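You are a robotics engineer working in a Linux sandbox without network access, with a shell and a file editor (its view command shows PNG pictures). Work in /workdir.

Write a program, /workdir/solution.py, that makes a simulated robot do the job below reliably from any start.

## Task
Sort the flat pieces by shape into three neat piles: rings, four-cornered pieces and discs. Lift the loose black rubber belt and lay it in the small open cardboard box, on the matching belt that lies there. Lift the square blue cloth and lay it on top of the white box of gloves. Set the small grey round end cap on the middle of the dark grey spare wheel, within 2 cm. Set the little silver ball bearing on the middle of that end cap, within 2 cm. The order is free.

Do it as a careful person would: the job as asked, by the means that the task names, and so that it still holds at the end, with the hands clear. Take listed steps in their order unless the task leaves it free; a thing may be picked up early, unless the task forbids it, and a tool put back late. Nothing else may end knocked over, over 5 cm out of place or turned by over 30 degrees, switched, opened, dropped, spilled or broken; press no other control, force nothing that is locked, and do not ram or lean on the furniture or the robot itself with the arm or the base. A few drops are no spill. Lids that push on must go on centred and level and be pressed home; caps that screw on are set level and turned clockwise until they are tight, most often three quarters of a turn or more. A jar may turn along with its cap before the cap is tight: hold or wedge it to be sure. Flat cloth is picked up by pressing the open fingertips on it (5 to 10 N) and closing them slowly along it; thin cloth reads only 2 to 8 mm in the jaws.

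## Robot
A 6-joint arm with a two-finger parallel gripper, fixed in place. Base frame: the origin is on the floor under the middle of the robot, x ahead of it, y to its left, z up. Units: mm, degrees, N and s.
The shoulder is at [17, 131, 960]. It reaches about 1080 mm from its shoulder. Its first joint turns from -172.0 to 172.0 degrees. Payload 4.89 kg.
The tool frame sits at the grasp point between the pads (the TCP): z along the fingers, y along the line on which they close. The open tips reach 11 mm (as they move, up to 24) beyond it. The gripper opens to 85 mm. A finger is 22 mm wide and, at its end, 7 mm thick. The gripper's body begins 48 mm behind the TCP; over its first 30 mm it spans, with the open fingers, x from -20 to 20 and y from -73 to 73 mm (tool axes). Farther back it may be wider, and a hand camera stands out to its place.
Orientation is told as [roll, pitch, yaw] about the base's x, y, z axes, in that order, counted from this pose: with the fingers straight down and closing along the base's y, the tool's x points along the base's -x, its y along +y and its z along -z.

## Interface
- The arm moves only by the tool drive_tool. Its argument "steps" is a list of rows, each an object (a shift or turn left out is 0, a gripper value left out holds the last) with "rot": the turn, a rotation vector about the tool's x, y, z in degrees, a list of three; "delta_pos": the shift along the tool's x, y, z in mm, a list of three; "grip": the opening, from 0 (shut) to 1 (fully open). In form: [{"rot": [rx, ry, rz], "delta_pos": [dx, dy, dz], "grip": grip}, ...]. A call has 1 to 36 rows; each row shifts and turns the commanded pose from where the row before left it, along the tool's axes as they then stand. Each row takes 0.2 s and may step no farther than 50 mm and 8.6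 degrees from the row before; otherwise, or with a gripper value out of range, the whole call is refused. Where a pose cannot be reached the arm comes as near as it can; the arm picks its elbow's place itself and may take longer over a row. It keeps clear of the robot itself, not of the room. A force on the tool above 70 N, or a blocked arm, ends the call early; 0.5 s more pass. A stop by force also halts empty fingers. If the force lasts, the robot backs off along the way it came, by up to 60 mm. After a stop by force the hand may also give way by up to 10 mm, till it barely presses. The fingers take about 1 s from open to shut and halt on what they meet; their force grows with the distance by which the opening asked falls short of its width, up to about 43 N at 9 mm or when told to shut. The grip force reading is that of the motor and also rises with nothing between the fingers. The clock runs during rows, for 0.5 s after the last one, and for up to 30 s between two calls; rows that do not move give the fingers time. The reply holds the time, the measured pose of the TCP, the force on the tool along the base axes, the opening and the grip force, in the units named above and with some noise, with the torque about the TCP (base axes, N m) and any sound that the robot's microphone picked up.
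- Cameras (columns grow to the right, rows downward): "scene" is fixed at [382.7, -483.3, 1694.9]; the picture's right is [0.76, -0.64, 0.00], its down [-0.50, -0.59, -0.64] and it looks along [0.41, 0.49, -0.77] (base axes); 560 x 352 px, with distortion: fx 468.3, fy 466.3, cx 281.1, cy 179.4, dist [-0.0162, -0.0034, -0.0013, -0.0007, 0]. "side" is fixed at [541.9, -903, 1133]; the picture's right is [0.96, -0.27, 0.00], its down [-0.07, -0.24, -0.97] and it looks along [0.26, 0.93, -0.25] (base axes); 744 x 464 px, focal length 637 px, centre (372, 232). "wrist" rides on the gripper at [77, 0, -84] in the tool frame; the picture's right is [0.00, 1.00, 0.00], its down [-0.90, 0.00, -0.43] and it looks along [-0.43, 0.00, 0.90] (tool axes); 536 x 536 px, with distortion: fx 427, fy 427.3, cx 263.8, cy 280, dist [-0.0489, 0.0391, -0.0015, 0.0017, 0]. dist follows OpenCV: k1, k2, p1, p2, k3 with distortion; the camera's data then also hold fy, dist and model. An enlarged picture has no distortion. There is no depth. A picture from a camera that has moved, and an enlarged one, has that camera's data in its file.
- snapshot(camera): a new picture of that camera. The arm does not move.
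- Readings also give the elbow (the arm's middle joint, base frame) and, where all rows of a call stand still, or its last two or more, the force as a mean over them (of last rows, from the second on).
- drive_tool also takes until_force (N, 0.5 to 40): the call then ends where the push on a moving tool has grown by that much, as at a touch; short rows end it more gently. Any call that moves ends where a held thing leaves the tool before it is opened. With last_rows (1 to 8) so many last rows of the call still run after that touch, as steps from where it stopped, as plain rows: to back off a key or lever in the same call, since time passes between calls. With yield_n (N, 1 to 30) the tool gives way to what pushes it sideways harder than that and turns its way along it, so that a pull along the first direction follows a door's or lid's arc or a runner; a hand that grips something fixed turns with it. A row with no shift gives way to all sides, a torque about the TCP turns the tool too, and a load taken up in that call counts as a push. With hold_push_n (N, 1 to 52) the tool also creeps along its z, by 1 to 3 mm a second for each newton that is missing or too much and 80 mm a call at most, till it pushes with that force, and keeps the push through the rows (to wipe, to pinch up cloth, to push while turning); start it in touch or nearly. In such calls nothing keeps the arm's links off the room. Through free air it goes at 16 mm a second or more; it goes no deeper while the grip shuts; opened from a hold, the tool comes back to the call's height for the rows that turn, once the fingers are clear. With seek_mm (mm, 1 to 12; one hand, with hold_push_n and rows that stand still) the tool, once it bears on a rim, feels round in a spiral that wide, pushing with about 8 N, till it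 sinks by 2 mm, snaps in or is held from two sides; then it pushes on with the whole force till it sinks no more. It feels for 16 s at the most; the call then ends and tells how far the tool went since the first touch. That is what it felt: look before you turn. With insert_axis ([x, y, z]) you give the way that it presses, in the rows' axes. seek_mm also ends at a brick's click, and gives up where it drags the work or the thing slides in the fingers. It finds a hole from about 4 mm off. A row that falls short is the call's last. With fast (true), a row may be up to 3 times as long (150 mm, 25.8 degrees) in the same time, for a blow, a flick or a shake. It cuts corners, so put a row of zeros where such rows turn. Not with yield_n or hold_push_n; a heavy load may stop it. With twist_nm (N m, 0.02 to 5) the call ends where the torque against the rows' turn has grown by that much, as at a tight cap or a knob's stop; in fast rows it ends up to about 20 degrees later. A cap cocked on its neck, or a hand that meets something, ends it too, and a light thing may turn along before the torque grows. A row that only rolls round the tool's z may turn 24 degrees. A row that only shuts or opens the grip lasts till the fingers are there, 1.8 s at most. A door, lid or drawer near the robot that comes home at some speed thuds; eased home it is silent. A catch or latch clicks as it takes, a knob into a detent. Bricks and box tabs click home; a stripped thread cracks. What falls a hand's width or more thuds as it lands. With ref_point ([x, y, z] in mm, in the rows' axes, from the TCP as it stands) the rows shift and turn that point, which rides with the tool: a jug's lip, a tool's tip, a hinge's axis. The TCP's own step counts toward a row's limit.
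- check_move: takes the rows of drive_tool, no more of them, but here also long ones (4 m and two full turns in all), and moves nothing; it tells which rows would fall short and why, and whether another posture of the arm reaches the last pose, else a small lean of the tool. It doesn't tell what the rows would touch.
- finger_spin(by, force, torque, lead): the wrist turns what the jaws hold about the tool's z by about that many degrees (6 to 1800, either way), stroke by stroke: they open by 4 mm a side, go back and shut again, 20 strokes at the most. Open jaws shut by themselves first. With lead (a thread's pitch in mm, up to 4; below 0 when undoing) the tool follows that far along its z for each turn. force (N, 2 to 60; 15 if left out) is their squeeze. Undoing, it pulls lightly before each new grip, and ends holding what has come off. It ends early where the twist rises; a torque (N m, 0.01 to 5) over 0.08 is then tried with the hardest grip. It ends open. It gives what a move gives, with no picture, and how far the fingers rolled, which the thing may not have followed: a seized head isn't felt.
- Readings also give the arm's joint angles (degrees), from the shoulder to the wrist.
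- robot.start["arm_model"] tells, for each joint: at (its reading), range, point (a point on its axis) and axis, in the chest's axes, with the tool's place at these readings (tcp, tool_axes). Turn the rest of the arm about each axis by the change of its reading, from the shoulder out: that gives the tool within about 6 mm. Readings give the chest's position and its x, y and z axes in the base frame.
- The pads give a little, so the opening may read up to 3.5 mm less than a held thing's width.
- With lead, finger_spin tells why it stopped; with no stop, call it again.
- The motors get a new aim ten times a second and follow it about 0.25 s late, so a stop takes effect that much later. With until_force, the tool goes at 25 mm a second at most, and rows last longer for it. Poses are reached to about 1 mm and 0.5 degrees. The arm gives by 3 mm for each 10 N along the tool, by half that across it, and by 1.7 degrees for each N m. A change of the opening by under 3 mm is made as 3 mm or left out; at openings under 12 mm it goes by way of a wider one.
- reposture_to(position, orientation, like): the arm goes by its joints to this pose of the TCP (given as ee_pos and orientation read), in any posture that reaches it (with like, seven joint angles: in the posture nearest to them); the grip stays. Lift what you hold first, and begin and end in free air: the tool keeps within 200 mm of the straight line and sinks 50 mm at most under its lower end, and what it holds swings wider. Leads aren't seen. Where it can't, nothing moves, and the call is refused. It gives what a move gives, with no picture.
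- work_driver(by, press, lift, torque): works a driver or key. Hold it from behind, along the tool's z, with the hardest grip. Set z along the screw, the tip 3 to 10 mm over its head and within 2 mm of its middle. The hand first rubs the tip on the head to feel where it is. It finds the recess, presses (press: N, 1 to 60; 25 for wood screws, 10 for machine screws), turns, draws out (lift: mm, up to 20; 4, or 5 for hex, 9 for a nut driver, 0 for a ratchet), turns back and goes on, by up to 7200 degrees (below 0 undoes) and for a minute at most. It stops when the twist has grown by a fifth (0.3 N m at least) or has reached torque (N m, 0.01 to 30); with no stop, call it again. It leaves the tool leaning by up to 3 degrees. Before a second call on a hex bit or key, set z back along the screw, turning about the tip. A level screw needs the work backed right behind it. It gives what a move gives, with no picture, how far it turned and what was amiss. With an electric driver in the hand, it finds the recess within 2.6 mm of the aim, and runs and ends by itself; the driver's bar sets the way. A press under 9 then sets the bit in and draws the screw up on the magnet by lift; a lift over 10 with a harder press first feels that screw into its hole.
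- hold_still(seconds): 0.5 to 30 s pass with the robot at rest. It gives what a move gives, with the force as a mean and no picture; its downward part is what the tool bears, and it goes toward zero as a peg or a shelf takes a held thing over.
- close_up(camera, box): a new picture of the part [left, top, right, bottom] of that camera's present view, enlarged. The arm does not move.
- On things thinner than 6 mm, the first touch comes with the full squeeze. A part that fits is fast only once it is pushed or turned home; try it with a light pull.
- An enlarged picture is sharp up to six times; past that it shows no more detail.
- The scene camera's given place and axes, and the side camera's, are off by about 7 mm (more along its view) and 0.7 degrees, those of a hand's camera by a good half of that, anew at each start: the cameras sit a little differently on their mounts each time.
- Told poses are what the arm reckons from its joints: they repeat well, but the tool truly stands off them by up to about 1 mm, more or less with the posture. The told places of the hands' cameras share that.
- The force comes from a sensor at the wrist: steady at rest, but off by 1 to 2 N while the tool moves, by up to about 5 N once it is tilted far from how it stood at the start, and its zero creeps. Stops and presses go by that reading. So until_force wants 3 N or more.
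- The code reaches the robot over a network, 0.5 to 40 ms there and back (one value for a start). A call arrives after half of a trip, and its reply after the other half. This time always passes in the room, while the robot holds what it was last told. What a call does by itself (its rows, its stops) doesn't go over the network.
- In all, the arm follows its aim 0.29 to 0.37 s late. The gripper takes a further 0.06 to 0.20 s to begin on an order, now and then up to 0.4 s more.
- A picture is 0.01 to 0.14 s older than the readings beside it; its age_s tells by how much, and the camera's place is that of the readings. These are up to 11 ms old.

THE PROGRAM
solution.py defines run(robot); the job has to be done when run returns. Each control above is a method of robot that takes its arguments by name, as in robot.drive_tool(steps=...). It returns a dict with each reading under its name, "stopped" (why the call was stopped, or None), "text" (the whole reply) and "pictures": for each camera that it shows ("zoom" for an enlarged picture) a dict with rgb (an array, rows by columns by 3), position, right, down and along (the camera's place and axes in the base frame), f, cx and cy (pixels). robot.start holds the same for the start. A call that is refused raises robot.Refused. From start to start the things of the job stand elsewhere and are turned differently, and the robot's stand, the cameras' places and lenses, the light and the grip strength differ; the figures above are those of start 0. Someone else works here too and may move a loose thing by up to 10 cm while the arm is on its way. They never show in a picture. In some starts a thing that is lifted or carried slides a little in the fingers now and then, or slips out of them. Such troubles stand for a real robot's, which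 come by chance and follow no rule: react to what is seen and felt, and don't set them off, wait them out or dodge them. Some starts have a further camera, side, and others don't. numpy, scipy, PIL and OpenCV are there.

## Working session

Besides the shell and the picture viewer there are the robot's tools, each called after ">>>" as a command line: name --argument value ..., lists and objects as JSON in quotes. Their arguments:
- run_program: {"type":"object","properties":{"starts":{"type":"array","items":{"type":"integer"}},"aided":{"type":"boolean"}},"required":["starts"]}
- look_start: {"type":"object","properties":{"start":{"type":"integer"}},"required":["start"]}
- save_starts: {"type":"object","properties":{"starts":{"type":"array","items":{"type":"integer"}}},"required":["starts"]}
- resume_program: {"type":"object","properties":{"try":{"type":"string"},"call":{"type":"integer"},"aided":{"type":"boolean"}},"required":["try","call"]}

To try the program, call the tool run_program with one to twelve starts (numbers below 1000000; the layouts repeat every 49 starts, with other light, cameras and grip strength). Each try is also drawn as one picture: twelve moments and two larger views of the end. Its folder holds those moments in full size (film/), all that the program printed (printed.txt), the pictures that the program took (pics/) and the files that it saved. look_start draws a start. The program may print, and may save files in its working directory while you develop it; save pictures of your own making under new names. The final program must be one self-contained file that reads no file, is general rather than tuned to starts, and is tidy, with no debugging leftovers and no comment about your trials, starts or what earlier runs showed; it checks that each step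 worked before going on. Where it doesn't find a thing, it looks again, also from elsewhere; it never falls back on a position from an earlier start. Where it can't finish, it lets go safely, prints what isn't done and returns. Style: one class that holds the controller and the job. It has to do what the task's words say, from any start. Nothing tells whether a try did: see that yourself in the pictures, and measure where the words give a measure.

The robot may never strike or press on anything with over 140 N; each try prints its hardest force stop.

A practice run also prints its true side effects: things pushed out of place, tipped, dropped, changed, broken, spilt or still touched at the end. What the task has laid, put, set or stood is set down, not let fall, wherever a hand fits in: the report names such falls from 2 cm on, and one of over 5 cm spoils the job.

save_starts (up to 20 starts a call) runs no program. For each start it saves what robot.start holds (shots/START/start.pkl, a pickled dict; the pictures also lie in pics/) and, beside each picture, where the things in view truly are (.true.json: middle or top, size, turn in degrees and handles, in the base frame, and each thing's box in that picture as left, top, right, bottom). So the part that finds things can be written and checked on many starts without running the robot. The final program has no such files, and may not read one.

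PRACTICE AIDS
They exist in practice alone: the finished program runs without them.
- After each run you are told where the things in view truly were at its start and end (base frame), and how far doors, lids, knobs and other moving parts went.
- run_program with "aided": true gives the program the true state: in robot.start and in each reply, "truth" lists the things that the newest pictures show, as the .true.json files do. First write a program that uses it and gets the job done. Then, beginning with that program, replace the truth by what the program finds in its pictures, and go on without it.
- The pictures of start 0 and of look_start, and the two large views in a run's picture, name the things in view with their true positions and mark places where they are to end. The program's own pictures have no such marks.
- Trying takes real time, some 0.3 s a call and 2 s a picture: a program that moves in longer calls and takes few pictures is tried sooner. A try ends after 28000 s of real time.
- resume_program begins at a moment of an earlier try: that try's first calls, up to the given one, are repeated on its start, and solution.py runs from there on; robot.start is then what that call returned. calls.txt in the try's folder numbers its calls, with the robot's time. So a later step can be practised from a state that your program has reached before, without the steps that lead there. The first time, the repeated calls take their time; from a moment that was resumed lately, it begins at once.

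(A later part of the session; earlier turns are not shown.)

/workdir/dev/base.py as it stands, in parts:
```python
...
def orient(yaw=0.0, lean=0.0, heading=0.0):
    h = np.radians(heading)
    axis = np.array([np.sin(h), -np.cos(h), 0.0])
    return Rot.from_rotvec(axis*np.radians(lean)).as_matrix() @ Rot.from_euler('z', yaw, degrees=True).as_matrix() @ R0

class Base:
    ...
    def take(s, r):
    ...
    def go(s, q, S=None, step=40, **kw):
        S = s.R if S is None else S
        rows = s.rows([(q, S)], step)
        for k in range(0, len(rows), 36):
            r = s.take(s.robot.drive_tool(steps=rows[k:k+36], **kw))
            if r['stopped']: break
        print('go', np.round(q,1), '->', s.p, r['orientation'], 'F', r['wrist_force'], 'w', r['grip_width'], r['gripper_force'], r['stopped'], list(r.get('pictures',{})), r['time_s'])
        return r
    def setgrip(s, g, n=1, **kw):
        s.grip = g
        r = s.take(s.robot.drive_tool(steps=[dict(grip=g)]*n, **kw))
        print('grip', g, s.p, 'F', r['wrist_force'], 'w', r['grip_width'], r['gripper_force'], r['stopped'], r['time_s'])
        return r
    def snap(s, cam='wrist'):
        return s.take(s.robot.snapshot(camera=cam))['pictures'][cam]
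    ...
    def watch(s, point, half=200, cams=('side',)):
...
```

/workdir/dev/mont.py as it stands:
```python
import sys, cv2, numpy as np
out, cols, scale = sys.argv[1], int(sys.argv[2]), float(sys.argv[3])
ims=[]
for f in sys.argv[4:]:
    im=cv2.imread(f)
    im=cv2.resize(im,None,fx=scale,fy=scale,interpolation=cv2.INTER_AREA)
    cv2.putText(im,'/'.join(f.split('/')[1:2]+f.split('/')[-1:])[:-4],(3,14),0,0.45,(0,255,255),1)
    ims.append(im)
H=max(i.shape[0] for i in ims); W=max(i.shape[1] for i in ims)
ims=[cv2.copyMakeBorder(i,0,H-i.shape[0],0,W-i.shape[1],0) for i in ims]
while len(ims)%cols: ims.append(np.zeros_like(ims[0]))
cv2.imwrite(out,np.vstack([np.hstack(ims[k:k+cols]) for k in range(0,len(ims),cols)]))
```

View /workdir/v/a.png

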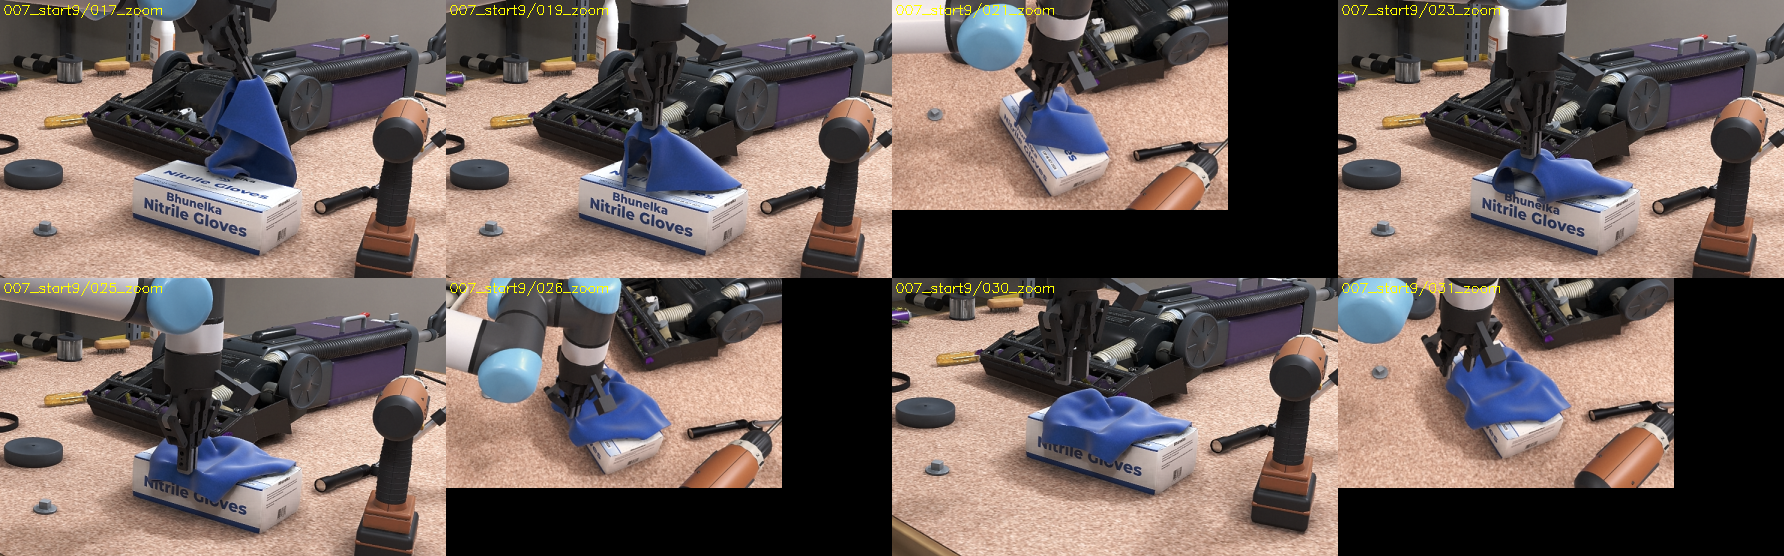

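```bash
cd /workdir; cat > dev/explore4.py <<'E'
def run(robot):
    b = Base(robot)
    b.grip = 0
    a = 100; half = 107
    u = np.array([np.cos(np.radians(a)), np.sin(np.radians(a)), 0])
    n = np.array([-u[1], u[0], 0])
    top = np.array([959, -181, 846.])
    Z = np.array([0,0,1.])
    hd = -12
    yaw = a-90
    b.go(top - u*(half+45) + n*45 + Z*245, orient(yaw, 25, hd), step=35)
    b.go(top - u*(half+45) + n*45 + Z*170, orient(yaw, 12, hd), step=25)
    b.watch(top+Z*60, cams=('side',))
    b.go(top - u*(half-40) + n*10 + Z*160, orient(yaw, 12, hd), step=15)
    b.watch(top+Z*60, cams=('side',))
    b.go(top - u*(30) - n*30 + Z*140, orient(yaw, 20, hd), step=15)
    b.watch(top+Z*60, cams=('side','scene'))
    print(b.truth['microfibre cloth'])
    b.go(top + u*(40) + Z*90, orient(yaw, 10, hd), step=15)
    b.watch(top+Z*60, cams=('side',))
    b.go(top + u*(85) + Z*36, orient(yaw, 5, hd), step=15)
    b.watch(top+Z*60, cams=('side',))
    b.setgrip(0.4)
    b.go(b.p + Z*80 + u*30, step=25)
    b.watch(top, cams=('side','scene'))
    print(b.truth['microfibre cloth'])
E
cat dev/base.py dev/explore4.py > solution.py
```

```text
(no output)
```

>>> resume_program --try "006_start9" --call 9 --aided true

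```text
start 9: the program ran to its end; ended at 32 s after 18 calls; force stops 0; side effects: none; picture: runs/008_start9/film.png
truly, at the start (base frame, mm): roll end cap middle [743.0, -51.0, 788.0], turned -154.0 degrees; spare wheel middle [871.0, 142.0, 791.0], turned 128.0 degrees; ball bearing middle [646.0, 186.0, 783.0], turned 163.0 degrees; new belt middle [925.0, 350.0, 786.0]; belt box middle [670.0, 310.0, 796.0], turned 146.0 degrees; microfibre cloth middle [732.0, -252.0, 783.0], its own corners [[612.0, -140.0, 783.0], [618.0, -364.0, 784.0], [845.0, -359.0, 783.0], [838.0, -135.0, 784.0]], 100% lying open; box of nitrile gloves middle [959.0, -181.0, 813.0], turned -80.0 degrees
truly, at the end (base frame, mm): roll end cap middle [743.0, -51.0, 788.0], turned -154.0 degrees; spare wheel middle [871.0, 142.0, 791.0], turned 128.0 degrees; ball bearing middle [646.0, 186.0, 783.0], turned 163.0 degrees; new belt middle [925.0, 350.0, 786.0]; belt box middle [670.0, 310.0, 796.0], turned 146.0 degrees; microfibre cloth middle [971.0, -169.0, 841.0], its own corners [[1010.0, -21.0, 815.0], [960.0, -146.0, 849.0], [916.0, -308.0, 848.0], [1071.0, -220.0, 783.0]], 67% lying open; box of nitrile gloves middle [959.0, -181.0, 813.0], turned -80.0 degrees; sole plate screw middle [1112.0, -56.0, 828.0], turned -90.0 degrees; sole plate screw middle [1170.0, -47.0, 852.0], turned -90.0 degrees; worn bristle barrel middle [1136.0, 91.0, 820.0], turned to -0.0 degrees (shut 0.0, open 360.0); worn brush roll middle [1136.0, 100.0, 820.0], turned -90.0 degrees; black sole plate middle [1212.0, 100.0, 861.0], turned -90.0 degrees; black pen torch middle [1186.0, -250.0, 791.0], turned -90.0 degrees; white height cam middle [1214.0, 102.0,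 822.0], turned to 0.0 degrees (shut 0.0, open 180.0); drill chuck middle [1081.0, -393.0, 978.0], turned to 0.0 degrees (shut 0.0, open 360.0); drill clutch ring middle [1052.0, -406.0, 978.0], turned to 60.0 degrees (shut 0.0, open 120.0)
truly, parts that move: drill clutch ring turns from 0 (shut) to 120 (open) degrees: 60 at the start, 60 to 60 on the way, 60 at the end; drill chuck turns from 0 (shut) to 360 (open) degrees: 0 at the start, 0 to 0 on the way, 0 at the end; work lamp head turns from 0 (shut) to 50 (open) degrees: -0 at the start, -0 to -0 on the way, -0 at the end; yellow direction slider slides from -5 (shut) to 5 (open) mm: 0 at the start, 0 to 0 on the way, 0 at the end; worn bristle barrel turns from 0 (shut) to 360 (open) degrees: -0 at the start, -0 to -0 on the way, -0 at the end; east vacuum wheel turns from 0 (shut) to 360 (open) degrees: 0 at the start, 0 to 0 on the way, 0 at the end; white height cam turns from 0 (shut) to 180 (open) degrees: 0 at the start, 0 to 0 on the way, 0 at the end
go [ 941.1 -338.5 1091. ] -> [ 940.7 -338.7 1091.4] [-10.0, -23.0, 12.0] F [-1.4, -0.1, 0.3] w 3.3 31.7 None [] 19.2
go [ 941.1 -338.5 1016. ] -> [ 939.5 -338.5 1043.9] [-7.0, -15.9, 10.8] F [-0.6, -0.2, 0.6] w 3.3 32.0 None [] 20.5
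go [ 960.8 -248.7 1006. ] -> [ 959.3 -248.  1005.7] [-4.5, -11.3, 10.6] F [-1.0, -0.1, 0.2] w 3.3 31.7 None [] 22.9
go [ 993.8 -205.3  986. ] -> [ 994.6 -205.6  985.5] [-7.6, -18.3, 11.1] F [-0.6, -0.8, 0.2] w 3.3 32.1 None [] 24.5
{'name': 'microfibre cloth', 'centre': [1005.0, -233.0, 881.0], 'corners': [[1104.0, -223.0, 783.0], [964.0, -155.0, 931.0], [912.0, -299.0, 847.0], [1043.0, -300.0, 801.0]], 'top_z': 977.0, 'own_corners': [[964.0, -155.0, 931.0], [992.0, -160.0, 886.0], [923.0, -302.0, 791.0], [1104.0, -223.0, 783.0]], 'lies_open': 0.4}
go [ 952.1 -141.6  936. ] -> [ 952.8 -142.1  936.6] [-4.1, -9.2, 10.6] F [-0.5, -0.5, 0.2] w 3.3 31.8 None [] 26.7
go [944.2 -97.3 882. ] -> [944. -97. 882.] [-1.6, -4.7, 9.7] F [-0.2, -0.7, 0.7] w 3.3 31.4 None [] 28.4
grip 0.4 [944.  -97.  881.9] F [0.1, -0.3, 0.6] w 34.4 0.0 None 29.9
go [938.8 -67.5 961.9] -> [938.5 -67.5 961.6] [-1.6, -4.7, 9.7] F [-0.1, -0.2, -0.5] w 34.4 0.1 None [] 31.4
{'name': 'microfibre cloth', 'centre': [971.0, -169.0, 841.0], 'corners': [[1071.0, -220.0, 783.0], [1010.0, -21.0, 815.0], [915.0, -90.0, 856.0], [916.0, -308.0, 848.0]], 'top_z': 871.0, 'own_corners': [[1010.0, -21.0, 815.0], [960.0, -146.0, 849.0], [916.0, -308.0, 848.0], [1071.0, -220.0, 783.0]], 'lies_open': 0.67}
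```

```bash
cd /workdir; R=$(ls -d runs/* | tail -1); python3 dev/mont.py v/a.png 4 0.6 $(ls $R/pics/*zoom.png | tail -8)
```

```text
(no output)
```

View /workdir/v/a.png

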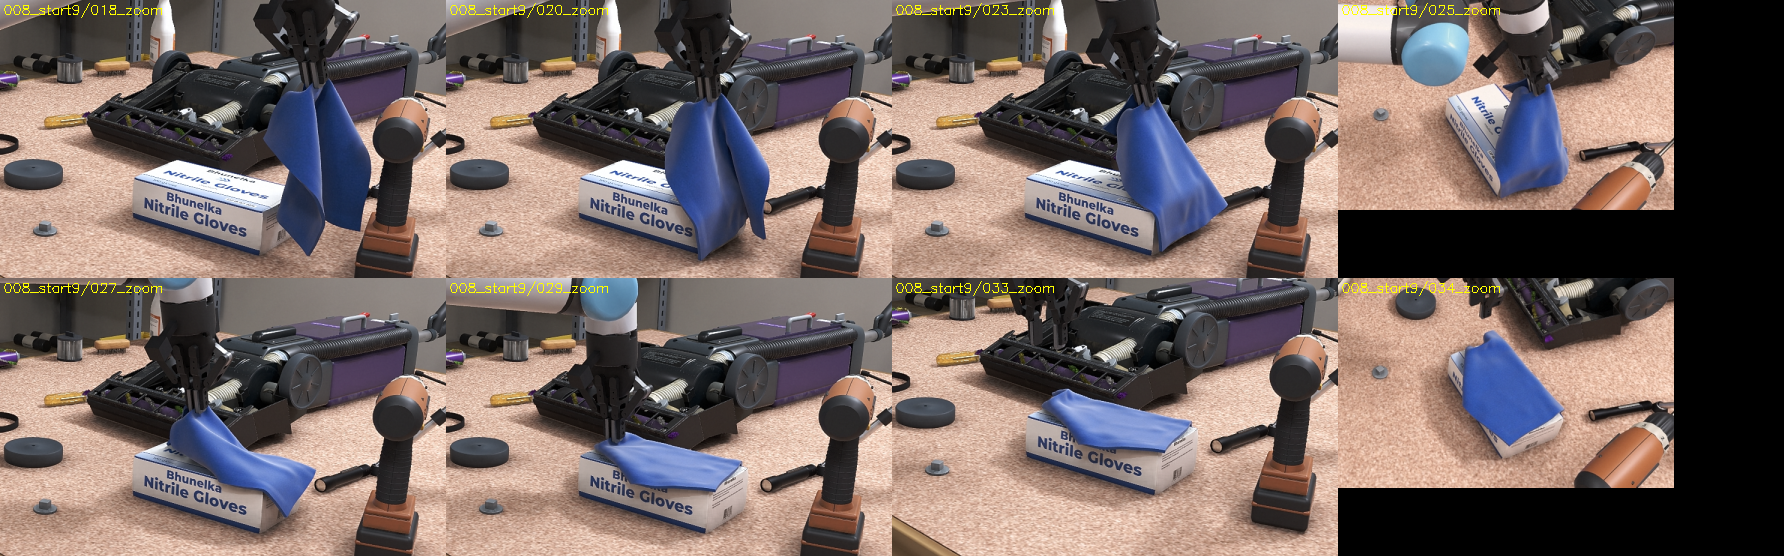

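```bash
cd /workdir; cat > dev/explore5.py <<'E'
def unit(v): return np.array(v, float)/np.linalg.norm(v)
def run(robot):
    b = Base(robot)
    C = b.truth['microfibre cloth']
    G = b.truth['box of nitrile gloves']
    c = np.array(C['centre']); g = np.array(G['centre'])
    own = np.array(C['own_corners'])
    out = unit(np.r_[(own[3]-c)[:2], 0])
    grasp = own[3] - out*42
    yaw = np.degrees(np.arctan2(out[1], out[0]))
    S = orient(yaw-90)
    b.grip = 0.33
    b.go([grasp[0], grasp[1], 950], S, step=49)
    b.go([grasp[0], grasp[1], 815], S)
    r = b.go([grasp[0], grasp[1], 790], S, step=4, until_force=5)
    rows = [dict(grip=float(x)) for x in np.linspace(0.33, 0, 8)] + [dict(grip=0)]*2
    b.grip = 0
    r = b.take(robot.drive_tool(steps=rows, hold_push_n=7))
    print(r['grip_width'], r['time_s'])
    a = 55
    u = np.array([np.cos(np.radians(a)), np.sin(np.radians(a)), 0])
    n = np.array([-u[1], u[0], 0])
    top = np.array([959, -181, 846.])
    Z = np.array([0,0,1.])
    hd = -15
    yaw = a-90
    b.go([grasp[0]-20, grasp[1]-20, 930], S, step=30)
    b.go([c[0]+50, c[1], 1100], S, step=30)
    b.watch([c[0]+50, c[1], 950], cams=('side',))
    print(b.truth['microfibre cloth'])
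    b.go(top - u*150 - n*20 + Z*250, orient(yaw, 15, hd), step=25)
    b.go(top - u*130 - n*20 + Z*185, orient(yaw, 15, hd), step=25)
    b.watch(top+Z*60, cams=('side',))
    b.go(top - u*50 - n*15 + Z*165, orient(yaw, 15, hd), step=15)
    b.watch(top+Z*60, cams=('side','scene'))
    b.go(top + u*(40) + Z*100, orient(yaw, 20, hd), step=15)
    b.watch(top+Z*60, cams=('side',))
    b.go(top + u*(120) + Z*25, orient(yaw, 25, hd), step=15)
    b.watch(top+Z*60, cams=('side',))
    b.setgrip(0.4)
    b.go(b.p - b.R[:,2]*90, step=25)
    b.watch(top, cams=('side','scene'))
    print(b.truth['microfibre cloth'])
E
cat dev/base.py dev/explore5.py > solution.py
```

```text
(no output)
```

>>> run_program --starts '[9]' --aided true

```text
start 9: the program ran to its end; ended at 26 s after 21 calls; force stops 0; side effects: none; picture: runs/009_start9/film.png
truly, at the start (base frame, mm): roll end cap middle [743.0, -51.0, 788.0], turned -154.0 degrees; spare wheel middle [871.0, 142.0, 791.0], turned 128.0 degrees; ball bearing middle [646.0, 186.0, 783.0], turned 163.0 degrees; new belt middle [925.0, 350.0, 786.0]; belt box middle [670.0, 310.0, 796.0], turned 146.0 degrees; microfibre cloth middle [732.0, -252.0, 783.0], its own corners [[612.0, -140.0, 783.0], [618.0, -364.0, 784.0], [845.0, -359.0, 783.0], [838.0, -135.0, 784.0]], 100% lying open; box of nitrile gloves middle [959.0, -181.0, 813.0], turned -80.0 degrees
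truly, at the end (base frame, mm): roll end cap middle [743.0, -51.0, 788.0], turned -154.0 degrees; spare wheel middle [871.0, 142.0, 791.0], turned 128.0 degrees; ball bearing middle [646.0, 186.0, 783.0], turned 163.0 degrees; new belt middle [925.0, 350.0, 786.0]; belt box middle [670.0, 310.0, 796.0], turned 146.0 degrees; microfibre cloth middle [975.0, -177.0, 836.0], its own corners [[854.0, -89.0, 828.0], [902.0, -307.0, 832.0], [1070.0, -265.0, 783.0], [1006.0, -52.0, 785.0]], 79% lying open; box of nitrile gloves middle [959.0, -181.0, 813.0], turned -80.0 degrees; sole plate screw middle [1112.0, -56.0, 828.0], turned -90.0 degrees; sole plate screw middle [1170.0, -47.0, 852.0], turned -90.0 degrees; worn bristle barrel middle [1136.0, 91.0, 820.0], turned to -0.0 degrees (shut 0.0, open 360.0); black sole plate middle [1212.0, 100.0, 861.0], turned -90.0 degrees; worn brush roll middle [1136.0, 100.0, 820.0], turned -90.0 degrees; black pen torch middle [1186.0, -250.0, 791.0], turned -90.0 degrees; white height cam middle [1214.0, 102.0, 822.0], turned to 0.0 degrees (shut 0.0, open 180.0); drill chuck middle [1081.0, -393.0, 978.0], turned to 0.0 degrees (shut 0.0, open 360.0); drill clutch ring middle [1052.0, -406.0, 978.0], turned to 60.0 degrees (shut 0.0, open 120.0)
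truly, parts that move: drill clutch ring turns from 0 (shut) to 120 (open) degrees: 60 at the start, 60 to 60 on the way, 60 at the end; drill chuck turns from 0 (shut) to 360 (open) degrees: 0 at the start, 0 to 0 on the way, 0 at the end; worn bristle barrel turns from 0 (shut) to 360 (open) degrees: -0 at the start, -0 to -0 on the way, -0 at the end; belt box lid turns from 0 (shut) to 150 (open) degrees: 150 at the start, 150 to 150 on the way, 150 at the end; yellow direction slider slides from -5 (shut) to 5 (open) mm: 0 at the start, 0 to 0 on the way, 0 at the end; east vacuum wheel turns from 0 (shut) to 360 (open) degrees: 0 at the start, 0 to 0 on the way, 0 at the end; white height cam turns from 0 (shut) to 180 (open) degrees: 0 at the start, 0 to 0 on the way, 0 at the end
go [ 809.8 -166.1  950. ] -> [ 810.3 -166.1  949.4] [0.0, 0.0, -42.0] F [-0.4, -0.1, 0.2] w 28.1 0.0 None [] 2.6
go [ 809.8 -166.1  815. ] -> [ 809.2 -165.7  815.5] [-0.1, 0.1, -42.0] F [-0.3, -0.1, 0.3] w 28.1 0.0 None [] 4.1
go [ 809.8 -166.1  790. ] -> [ 809.9 -166.2  807.2] [-0.1, 0.1, -42.5] F [-1.0, -0.2, 2.8] w 28.1 0.1 stopped in row 5: the force on the tool changed by as much as was asked; the commanded pose now lies on the row's line, as far along as the tool got [] 5.7
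3.7 8.9
go [ 789.8 -186.1  930. ] -> [ 789.5 -185.5  926.3] [-0.1, 0.1, -42.4] F [0.0, -0.1, -0.3] w 3.7 42.5 None [] 10.6
go [ 782. -252. 1100.] -> [ 782.  -253.2 1099.6] [0.0, 0.0, -42.0] F [0.3, 0.1, -0.4] w 3.7 42.7 None [] 12.7
{'name': 'microfibre cloth', 'centre': [780.0, -254.0, 961.0], 'corners': [[865.0, -223.0, 924.0], [770.0, -190.0, 909.0], [726.0, -262.0, 843.0], [770.0, -319.0, 861.0]], 'top_z': 1083.0, 'own_corners': [[840.0, -206.0, 933.0], [734.0, -285.0, 815.0], [865.0, -223.0, 924.0], [789.0, -240.0, 1047.0]], 'lies_open': 0.19}
go [ 889.3 -315.3 1096. ] -> [ 889.8 -315.4 1096. ] [5.1, -13.9, -35.6] F [-1.0, -0.5, -0.1] w 3.7 42.7 None [] 14.6
go [ 900.8 -299.  1031. ] -> [ 901.  -297.9 1031.1] [5.3, -14.3, -35.7] F [-0.6, -0.5, 0.7] w 3.7 42.8 None [] 15.8
go [ 942.6 -230.6 1011. ] -> [ 942.3 -231.1 1011.4] [5.3, -14.2, -35.7] F [-0.7, -0.5, 0.3] w 3.7 42.8 None [] 17.8
go [ 981.9 -148.2  946. ] -> [ 982.  -147.8  946.3] [7.2, -18.7, -35.8] F [-0.9, -0.5, 0.4] w 3.3 42.6 None [] 20.1
go [1027.8  -82.7  871. ] -> [1027.4  -82.7  871.3] [9.2, -23.1, -37.0] F [-1.3, -0.5, 0.9] w 3.3 42.8 None [] 22.5
grip 0.4 [1027.4  -82.8  871.1] F [-1.2, -0.4, 0.9] w 34.4 0.2 None 24.0
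go [990.9 -73.3 952.8] -> [990.4 -73.  952.6] [9.2, -23.1, -37.0] F [-1.0, -0.4, 0.3] w 34.4 0.2 None [] 25.5
{'name': 'microfibre cloth', 'centre': [975.0, -177.0, 836.0], 'corners': [[1070.0, -265.0, 783.0], [1006.0, -52.0, 785.0], [854.0, -89.0, 828.0], [902.0, -307.0, 832.0]], 'top_z': 852.0, 'own_corners': [[854.0, -89.0, 828.0], [902.0, -307.0, 832.0], [1070.0, -265.0, 783.0], [1006.0, -52.0, 785.0]], 'lies_open': 0.79}
```

```bash
cd /workdir; R=$(ls -d runs/* | tail -1); python3 dev/mont.py v/a.png 4 0.6 $(ls $R/pics/*zoom.png | tail -8)
```

```text
(no output)
```

View /workdir/v/a.png

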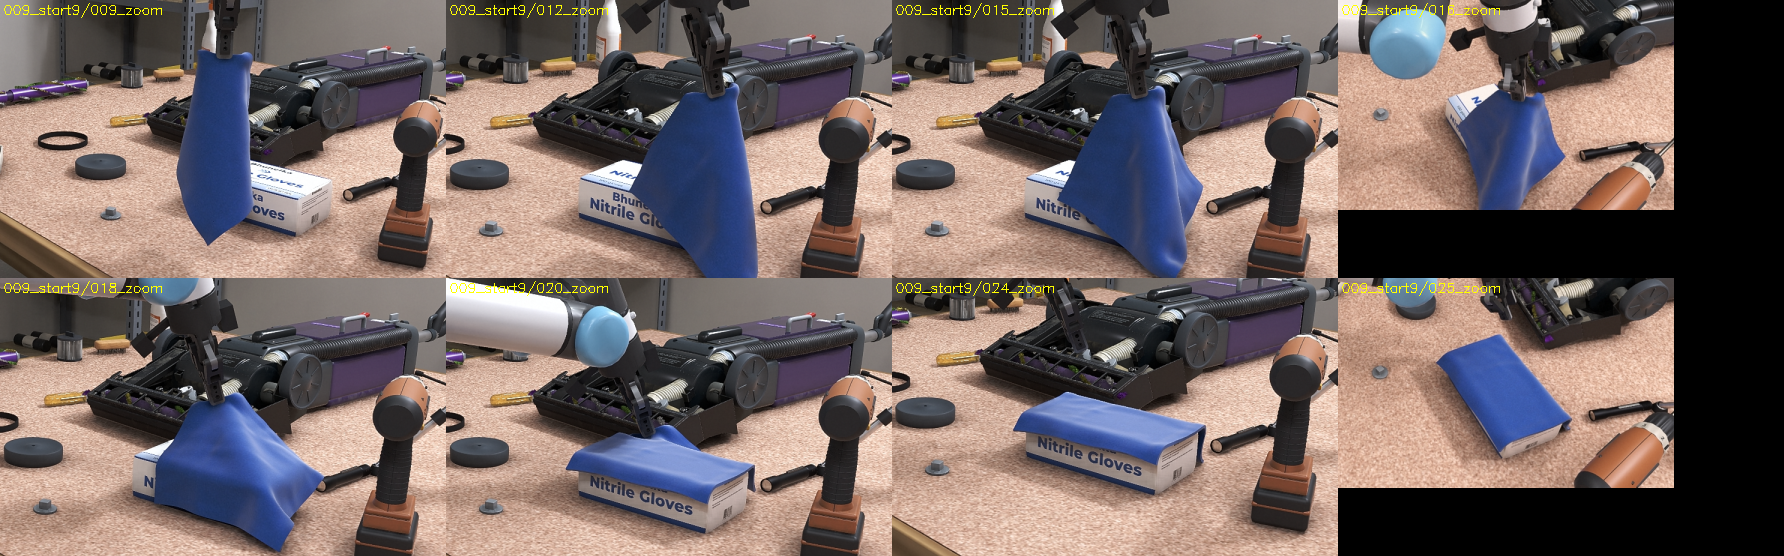

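```bash
cd /workdir; cat > dev/explore6.py <<'E'
def unit(v): return np.array(v, float)/np.linalg.norm(v)
def dirv(a): return np.array([np.cos(np.radians(a)), np.sin(np.radians(a)), 0])
def run(robot):
    b = Base(robot)
    Z = np.array([0,0,1.])
    c = np.array(b.truth['new belt']['centre']); c[2] = 780
    B = b.truth['belt box']; g = np.array(B['centre']); g[2] = 780
    a = -110
    S = orient(a+90)
    p = c + dirv(a)*53
    b.grip = 0.3
    b.go(p + Z*150, S, step=49)
    b.go(p + Z*40, S)
    b.snap()
    b.go(p + Z*15, S, step=4, until_force=4)
    b.go(b.p + Z*2.5, S)
    b.setgrip(0)
    b.snap()
    b.go(p + Z*90, S, step=20)
    b.snap()
    b.watch(p+Z*50, 100)
    print(b.truth['new belt'])
    a = B['yaw'] + 45
    a = min([a+90*k for k in range(-4,5)], key=lambda d: abs(d+110))
    S = orient(a+90)
    p = g + dirv(a)*53
    b.go(b.p + Z*60, step=20)
    b.go(p + Z*150, S, step=30)
    b.go(p + Z*85, S, step=20)
    b.snap()
    b.watch(p+Z*40, 100)
    print(b.truth['new belt'])
    b.go(p + Z*42, S, step=4, until_force=4)
    b.snap()
    b.setgrip(0.2)
    b.snap()
    b.go(p + Z*150, S, step=20)
    b.go(g + Z*150, orient(), step=20)
    b.snap()
    b.watch(g+Z*20, 100, cams=('scene',))
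    print(b.truth['new belt'], b.truth['boxed belt'])
E
cat dev/base.py dev/explore6.py > solution.py
```

```text
(no output)
```

>>> run_program --starts '[9]' --aided true

```text
start 9: the program ran to its end; ended at 24 s after 23 calls; force stops 0; side effects: none; picture: runs/010_start9/film.png
truly, at the start (base frame, mm): roll end cap middle [743.0, -51.0, 788.0], turned -154.0 degrees; spare wheel middle [871.0, 142.0, 791.0], turned 128.0 degrees; ball bearing middle [646.0, 186.0, 783.0], turned 163.0 degrees; new belt middle [925.0, 350.0, 786.0]; belt box middle [670.0, 310.0, 796.0], turned 146.0 degrees; microfibre cloth middle [732.0, -252.0, 783.0], its own corners [[612.0, -140.0, 783.0], [618.0, -364.0, 784.0], [845.0, -359.0, 783.0], [838.0, -135.0, 784.0]], 100% lying open; box of nitrile gloves middle [959.0, -181.0, 813.0], turned -80.0 degrees
truly, at the end (base frame, mm): roll end cap middle [743.0, -51.0, 788.0], turned -154.0 degrees; spare wheel middle [871.0, 142.0, 791.0], turned 128.0 degrees; ball bearing middle [646.0, 186.0, 783.0], turned 163.0 degrees; new belt middle [677.0, 305.0, 803.0]; belt box middle [670.0, 310.0, 796.0], turned 146.0 degrees; microfibre cloth middle [732.0, -252.0, 783.0], its own corners [[612.0, -140.0, 783.0], [618.0, -364.0, 784.0], [845.0, -359.0, 783.0], [838.0, -135.0, 784.0]], 100% lying open; box of nitrile gloves middle [959.0, -181.0, 813.0], turned -80.0 degrees; boxed belt middle [670.0, 310.0, 790.0]; belt box lid middle [604.0, 212.0, 845.0], turned to 150.0 degrees (shut 0.0, open 150.0)
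truly, parts that move: belt box lid turns from 0 (shut) to 150 (open) degrees: 150 at the start, 150 to 150 on the way, 150 at the end; worn bristle barrel turns from 0 (shut) to 360 (open) degrees: -0 at the start, -0 to -0 on the way, -0 at the end; white height cam turns from 0 (shut) to 180 (open) degrees: 0 at the start, 0 to 0 on the way, 0 at the end; west vacuum wheel turns from 0 (shut) to 360 (open) degrees: -0 at the start, -0 to -0 on the way, -0 at the end
go [906.9 300.2 930. ] -> [906.6 300.5 928.7] [0.1, 0.0, -20.1] F [-0.5, -0.4, 0.4] w 25.9 0.0 None [] 3.9
go [906.9 300.2 820. ] -> [906.9 299.9 820.9] [0.0, 0.1, -20.1] F [-0.1, -0.3, 0.4] w 25.9 0.0 None [] 5.2
go [906.9 300.2 795. ] -> [906.8 299.7 803.7] [0.0, 0.0, -20.1] F [0.0, 0.5, 1.6] w 25.9 0.0 stopped in row 7: the force on the tool changed by as much as was asked; the commanded pose now lies on the row's line, as far along as the tool got [] 7.2
go [906.8 299.7 806.2] -> [906.9 299.9 805.6] [0.1, 0.0, -19.6] F [-0.4, 0.4, 0.1] w 25.9 0.1 None [] 8.1
grip 0 [906.9 299.9 805.5] F [-0.3, 0.3, 0.1] w 1.5 43.1 None 9.6
go [906.9 300.2 870. ] -> [907.3 300.2 870.6] [-0.4, -0.1, -20.1] F [-0.1, 0.1, -0.1] w 1.5 42.8 None [] 11.1
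{'name': 'new belt', 'centre': [920.0, 335.0, 822.0], 'corners': [[970.0, 346.0, 808.0], [887.0, 376.0, 807.0], [864.0, 326.0, 840.0], [957.0, 293.0, 841.0]], 'top_z': 857.0}
go [907.3 300.2 930.6] -> [906.8 299.7 930. ] [-0.3, -0.2, -20.1] F [0.0, 0.0, -0.4] w 1.5 42.6 None [] 12.5
go [680.1 258.  930. ] -> [680.  259.  930.8] [0.1, -0.1, 10.6] F [0.0, -0.2, 0.2] w 1.5 42.4 None [] 14.9
go [680.1 258.  865. ] -> [680.5 258.1 864.8] [0.1, 0.1, 11.4] F [-0.2, -0.1, 0.6] w 1.5 43.0 None [] 16.4
{'name': 'new belt', 'centre': [674.0, 297.0, 821.0], 'corners': [[727.0, 278.0, 836.0], [713.0, 334.0, 810.0], [624.0, 316.0, 808.0], [631.0, 259.0, 834.0]], 'top_z': 852.0}
go [680.1 258.  822. ] -> [680.3 258.1 826.7] [0.1, 0.2, 11.2] F [-1.0, 0.1, 2.4] w 1.5 42.2 stopped in row 11: the force on the tool changed by as much as was asked; the commanded pose now lies on the row's line, as far along as the tool got [] 19.6
grip 0.2 [680.1 258.3 825.7] F [0.1, 0.1, -0.1] w 16.6 0.0 None 20.9
go [680.1 258.  930. ] -> [679.7 257.5 930.5] [0.1, 0.0, 10.7] F [-0.2, 0.4, 0.3] w 16.6 0.0 None [] 22.8
go [670. 310. 930.] -> [670.2 310.5 929.1] [-0.5, -0.2, 0.1] F [0.0, 0.1, 0.2] w 16.6 0.1 None [] 24.1
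{'name': 'new belt', 'centre': [677.0, 305.0, 803.0], 'corners': [[724.0, 330.0, 803.0], [645.0, 350.0, 797.0], [629.0, 278.0, 801.0], [709.0, 259.0, 813.0]], 'top_z': 826.0} {'name': 'boxed belt', 'centre': [670.0, 310.0, 790.0], 'corners': [[725.0, 305.0, 796.0], [672.0, 365.0, 796.0], [616.0, 315.0, 784.0], [668.0, 254.0, 784.0]], 'top_z': 796.0}
```

```bash
cd /workdir; R=$(ls -d runs/* | tail -1); python3 dev/mont.py v/a.png 4 0.6 $(ls $R/pics/*.png | grep -v 000_)
```

```text
(no output)
```

View /workdir/v/a.png

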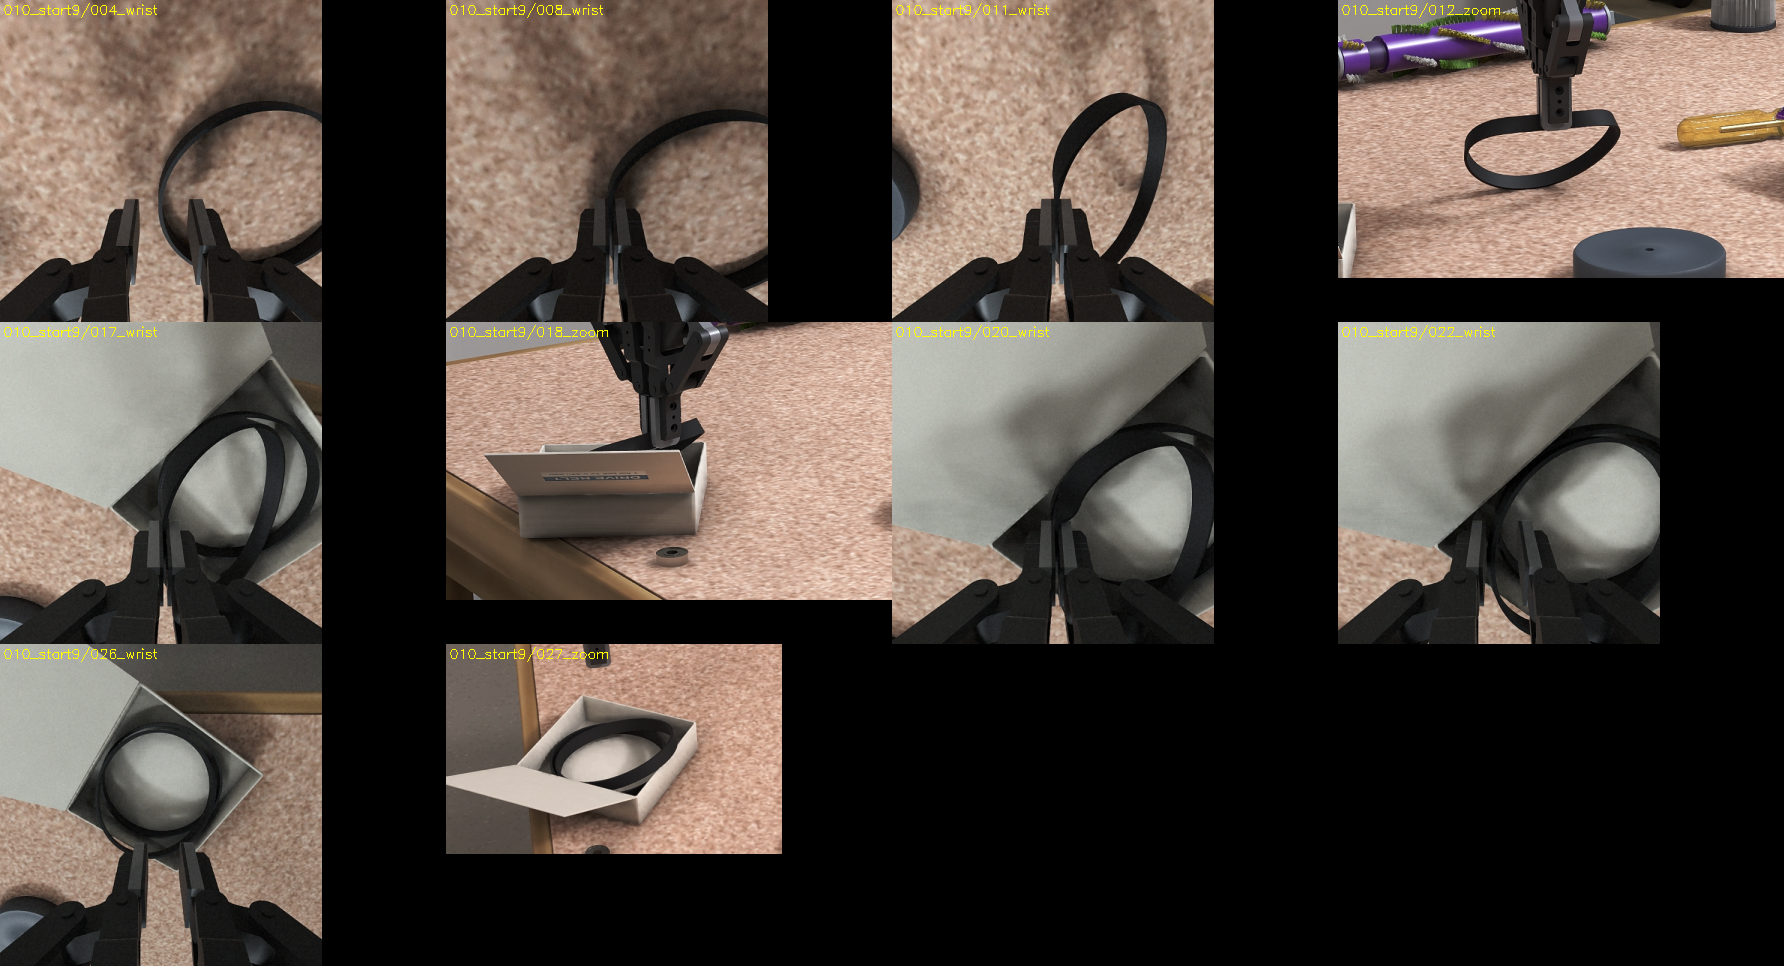

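```bash
cd /workdir; sed -n 1,12p runs/010_start9/calls.txt; cat > dev/explore7.py <<'E'
def dirv(a): return np.array([np.cos(np.radians(a)), np.sin(np.radians(a)), 0])
def run(robot):
    b = Base(robot)
    b.grip = 0
    Z = np.array([0,0,1.])
    a = -110
    tip = np.array([860, 280, 880.])
    for lean in (0, 20, 35, 50):
        S = orient(a+90, lean, a+180)
        b.go(tip - S[:,2]*18, S, step=20)
        robot.hold_still(seconds=0.6)
        b.watch(tip - dirv(a)*40, 70, cams=('side','scene'))
        b.snap()
        t = b.truth['new belt']
        M = np.array([-dirv(a), dirv(a-90), Z])
        print(lean, (M @ (np.array(t['centre'])-tip)).round(), ((np.array(t['corners'])-tip) @ M.T).round().tolist(), t['top_z']-tip[2])
E
cat dev/base.py dev/explore7.py > solution.py
```

```text
1 3.9 s drive_tool
2 5.2 s drive_tool
3 5.2 s snapshot
4 7.2 s drive_tool
5 8.1 s drive_tool
6 9.6 s drive_tool
7 9.6 s snapshot
8 11.1 s drive_tool
9 11.1 s snapshot
10 11.2 s close_up
11 12.5 s drive_tool
12 14.9 s drive_tool
```

>>> resume_program --try "010_start9" --call 8 --aided true

```text
start 9: the program ran to its end; ended at 21 s after 22 calls; force stops 0; side effects: new belt is still touched; picture: runs/011_start9/film.png
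truly, at the start (base frame, mm): roll end cap middle [743.0, -51.0, 788.0], turned -154.0 degrees; spare wheel middle [871.0, 142.0, 791.0], turned 128.0 degrees; ball bearing middle [646.0, 186.0, 783.0], turned 163.0 degrees; new belt middle [925.0, 350.0, 786.0]; belt box middle [670.0, 310.0, 796.0], turned 146.0 degrees; microfibre cloth middle [732.0, -252.0, 783.0], its own corners [[612.0, -140.0, 783.0], [618.0, -364.0, 784.0], [845.0, -359.0, 783.0], [838.0, -135.0, 784.0]], 100% lying open; box of nitrile gloves middle [959.0, -181.0, 813.0], turned -80.0 degrees
truly, at the end (base frame, mm): roll end cap middle [743.0, -51.0, 788.0], turned -154.0 degrees; spare wheel middle [871.0, 142.0, 791.0], turned 128.0 degrees; ball bearing middle [646.0, 186.0, 783.0], turned 163.0 degrees; new belt middle [876.0, 306.0, 861.0]; belt box middle [670.0, 310.0, 796.0], turned 146.0 degrees; microfibre cloth middle [732.0, -252.0, 783.0], its own corners [[612.0, -140.0, 783.0], [618.0, -364.0, 784.0], [845.0, -359.0, 783.0], [838.0, -135.0, 784.0]], 100% lying open; box of nitrile gloves middle [959.0, -181.0, 813.0], turned -80.0 degrees; belt box lid middle [604.0, 212.0, 845.0], turned to 150.0 degrees (shut 0.0, open 150.0); amber screwdriver middle [1196.0, 364.0, 792.0], turned -104.0 degrees; worn bristle barrel middle [1136.0, 91.0, 820.0], turned to -0.0 degrees (shut 0.0, open 360.0); black sole plate middle [1212.0, 100.0, 861.0], turned -90.0 degrees; stretched belt middle [1217.0, 209.0, 833.0]; white height cam middle [1214.0, 102.0, 822.0], turned to 0.0 degrees (shut 0.0, open 180.0)
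truly, parts that move: belt box lid turns from 0 (shut) to 150 (open) degrees: 150 at the start, 150 to 150 on the way, 150 at the end; worn bristle barrel turns from 0 (shut) to 360 (open) degrees: -0 at the start, -0 to -0 on the way, -0 at the end; white height cam turns from 0 (shut) to 180 (open) degrees: 0 at the start, 0 to 0 on the way, 0 at the end; west vacuum wheel turns from 0 (shut) to 360 (open) degrees: -0 at the start, -0 to -0 on the way, -0 at the end
go [860. 280. 898.] -> [859.4 280.2 898. ] [0.1, 0.0, -20.1] F [0.3, 0.5, 0.1] w 1.5 42.6 None [] 12.4
0 [ 39.   6. -30.] [[69.0, -34.0, -45.0], [71.0, 46.0, -50.0], [9.0, 50.0, -12.0], [9.0, -43.0, -11.0]] 4.0
go [857.9 274.2 896.9] -> [858.3 274.4 896.7] [19.9, 0.0, -20.1] F [-0.8, 1.8, -1.5] w 1.5 43.0 None [] 15.3
20 [ 36.  -2. -26.] [[62.0, -48.0, -37.0], [65.0, 42.0, -37.0], [8.0, 50.0, -11.0], [9.0, -55.0, -13.0]] 4.0
go [856.5 270.3 894.7] -> [856.1 270.1 894.9] [35.4, -0.1, -19.7] F [-1.4, 2.9, -2.1] w 1.5 42.9 None [] 17.7
35 [ 35.   9. -17.] [[61.0, -37.0, -15.0], [59.0, 59.0, -27.0], [3.0, 61.0, -15.0], [11.0, -49.0, -8.0]] 4.0
go [855.3 267.  891.6] -> [855.5 267.1 891.5] [49.8, 0.4, -20.3] F [-1.8, 4.1, -2.5] w 1.5 42.4 None [] 20.0
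50 [ 29.  -6. -20.] [[48.0, -60.0, -30.0], [54.0, 43.0, -16.0], [10.0, 55.0, -12.0], [0.0, -63.0, -24.0]] 3.0
```

```bash
cd /workdir; R=$(ls -d runs/* | tail -1); python3 dev/mont.py v/a.png 6 0.45 $(ls $R/pics/*.png | tail -12)
```

```text
(no output)
```

View /workdir/v/a.png

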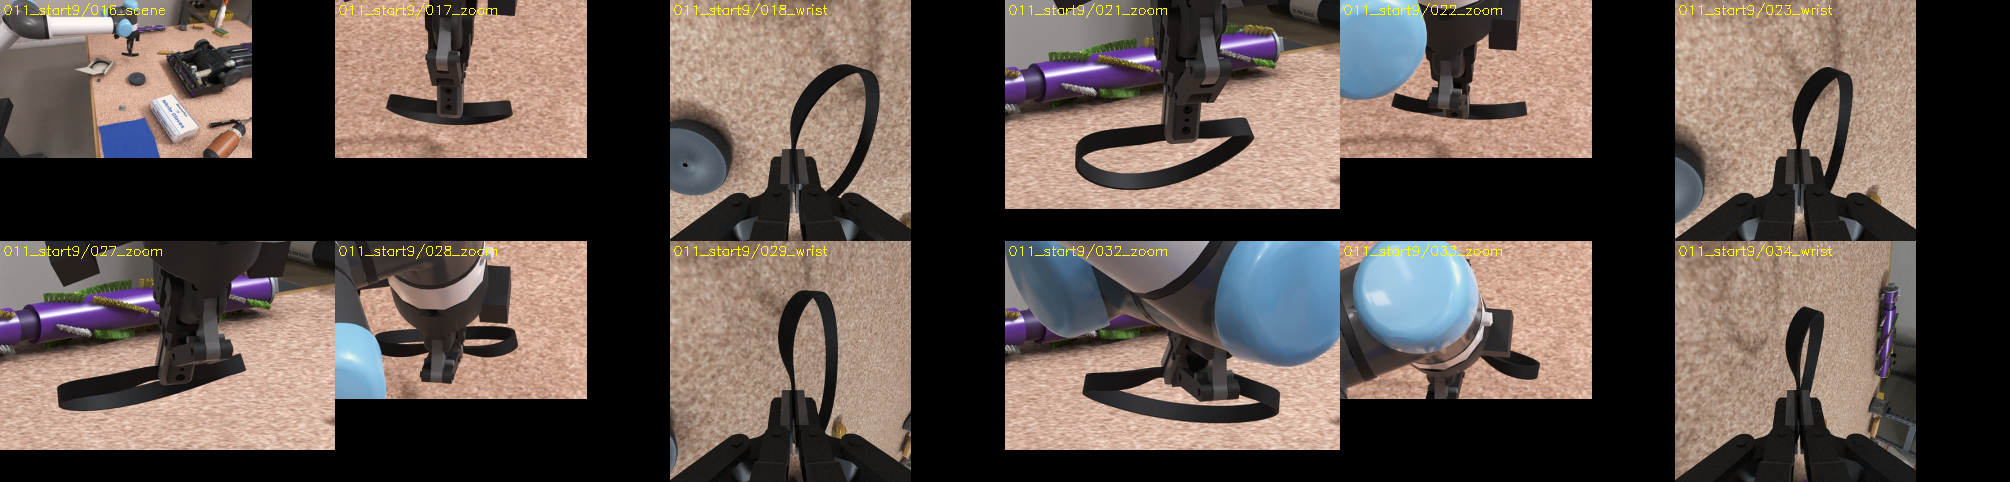

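```bash
cd /workdir; cat > dev/explore7.py <<'E'
def dirv(a): return np.array([np.cos(np.radians(a)), np.sin(np.radians(a)), 0])
def run(robot):
    b = Base(robot)
    b.grip = 0
    Z = np.array([0,0,1.])
    g = np.array([670, 310, 821.5])
    a = -79
    S = orient(a+90)
    def at(f, h): return g + dirv(a)*(53.5-f) + Z*h
    def rep(tag):
        b.snap()
        t = b.truth['new belt']
        M = np.array([-dirv(a), dirv(a-90), Z]); o = np.array([670,310,796.])
        print(tag, (M @ (np.array(t['centre'])-o)).round(), ((np.array(t['corners'])-o) @ M.T).round().tolist(), t['top_z'])
    b.go(b.p + Z*60, step=30)
    b.go(at(35, 100), S, step=30)
    b.go(at(35, 55), S, step=15)
    rep('a')
    b.go(at(20, 35), S, step=8)
    rep('b')
    b.go(at(5, 15), S, step=8)
    rep('c')
    b.go(at(0, 0), S, step=4, until_force=4)
    rep('d')
    b.setgrip(0.13)
    rep('e')
    b.go(at(0, 110), S, step=20)
    b.go(g + Z*110, orient(), step=20)
    rep('f')
    b.watch(g-Z*20, 80, cams=('scene',))
E
cat dev/base.py dev/explore7.py > solution.py
```

```text
(no output)
```

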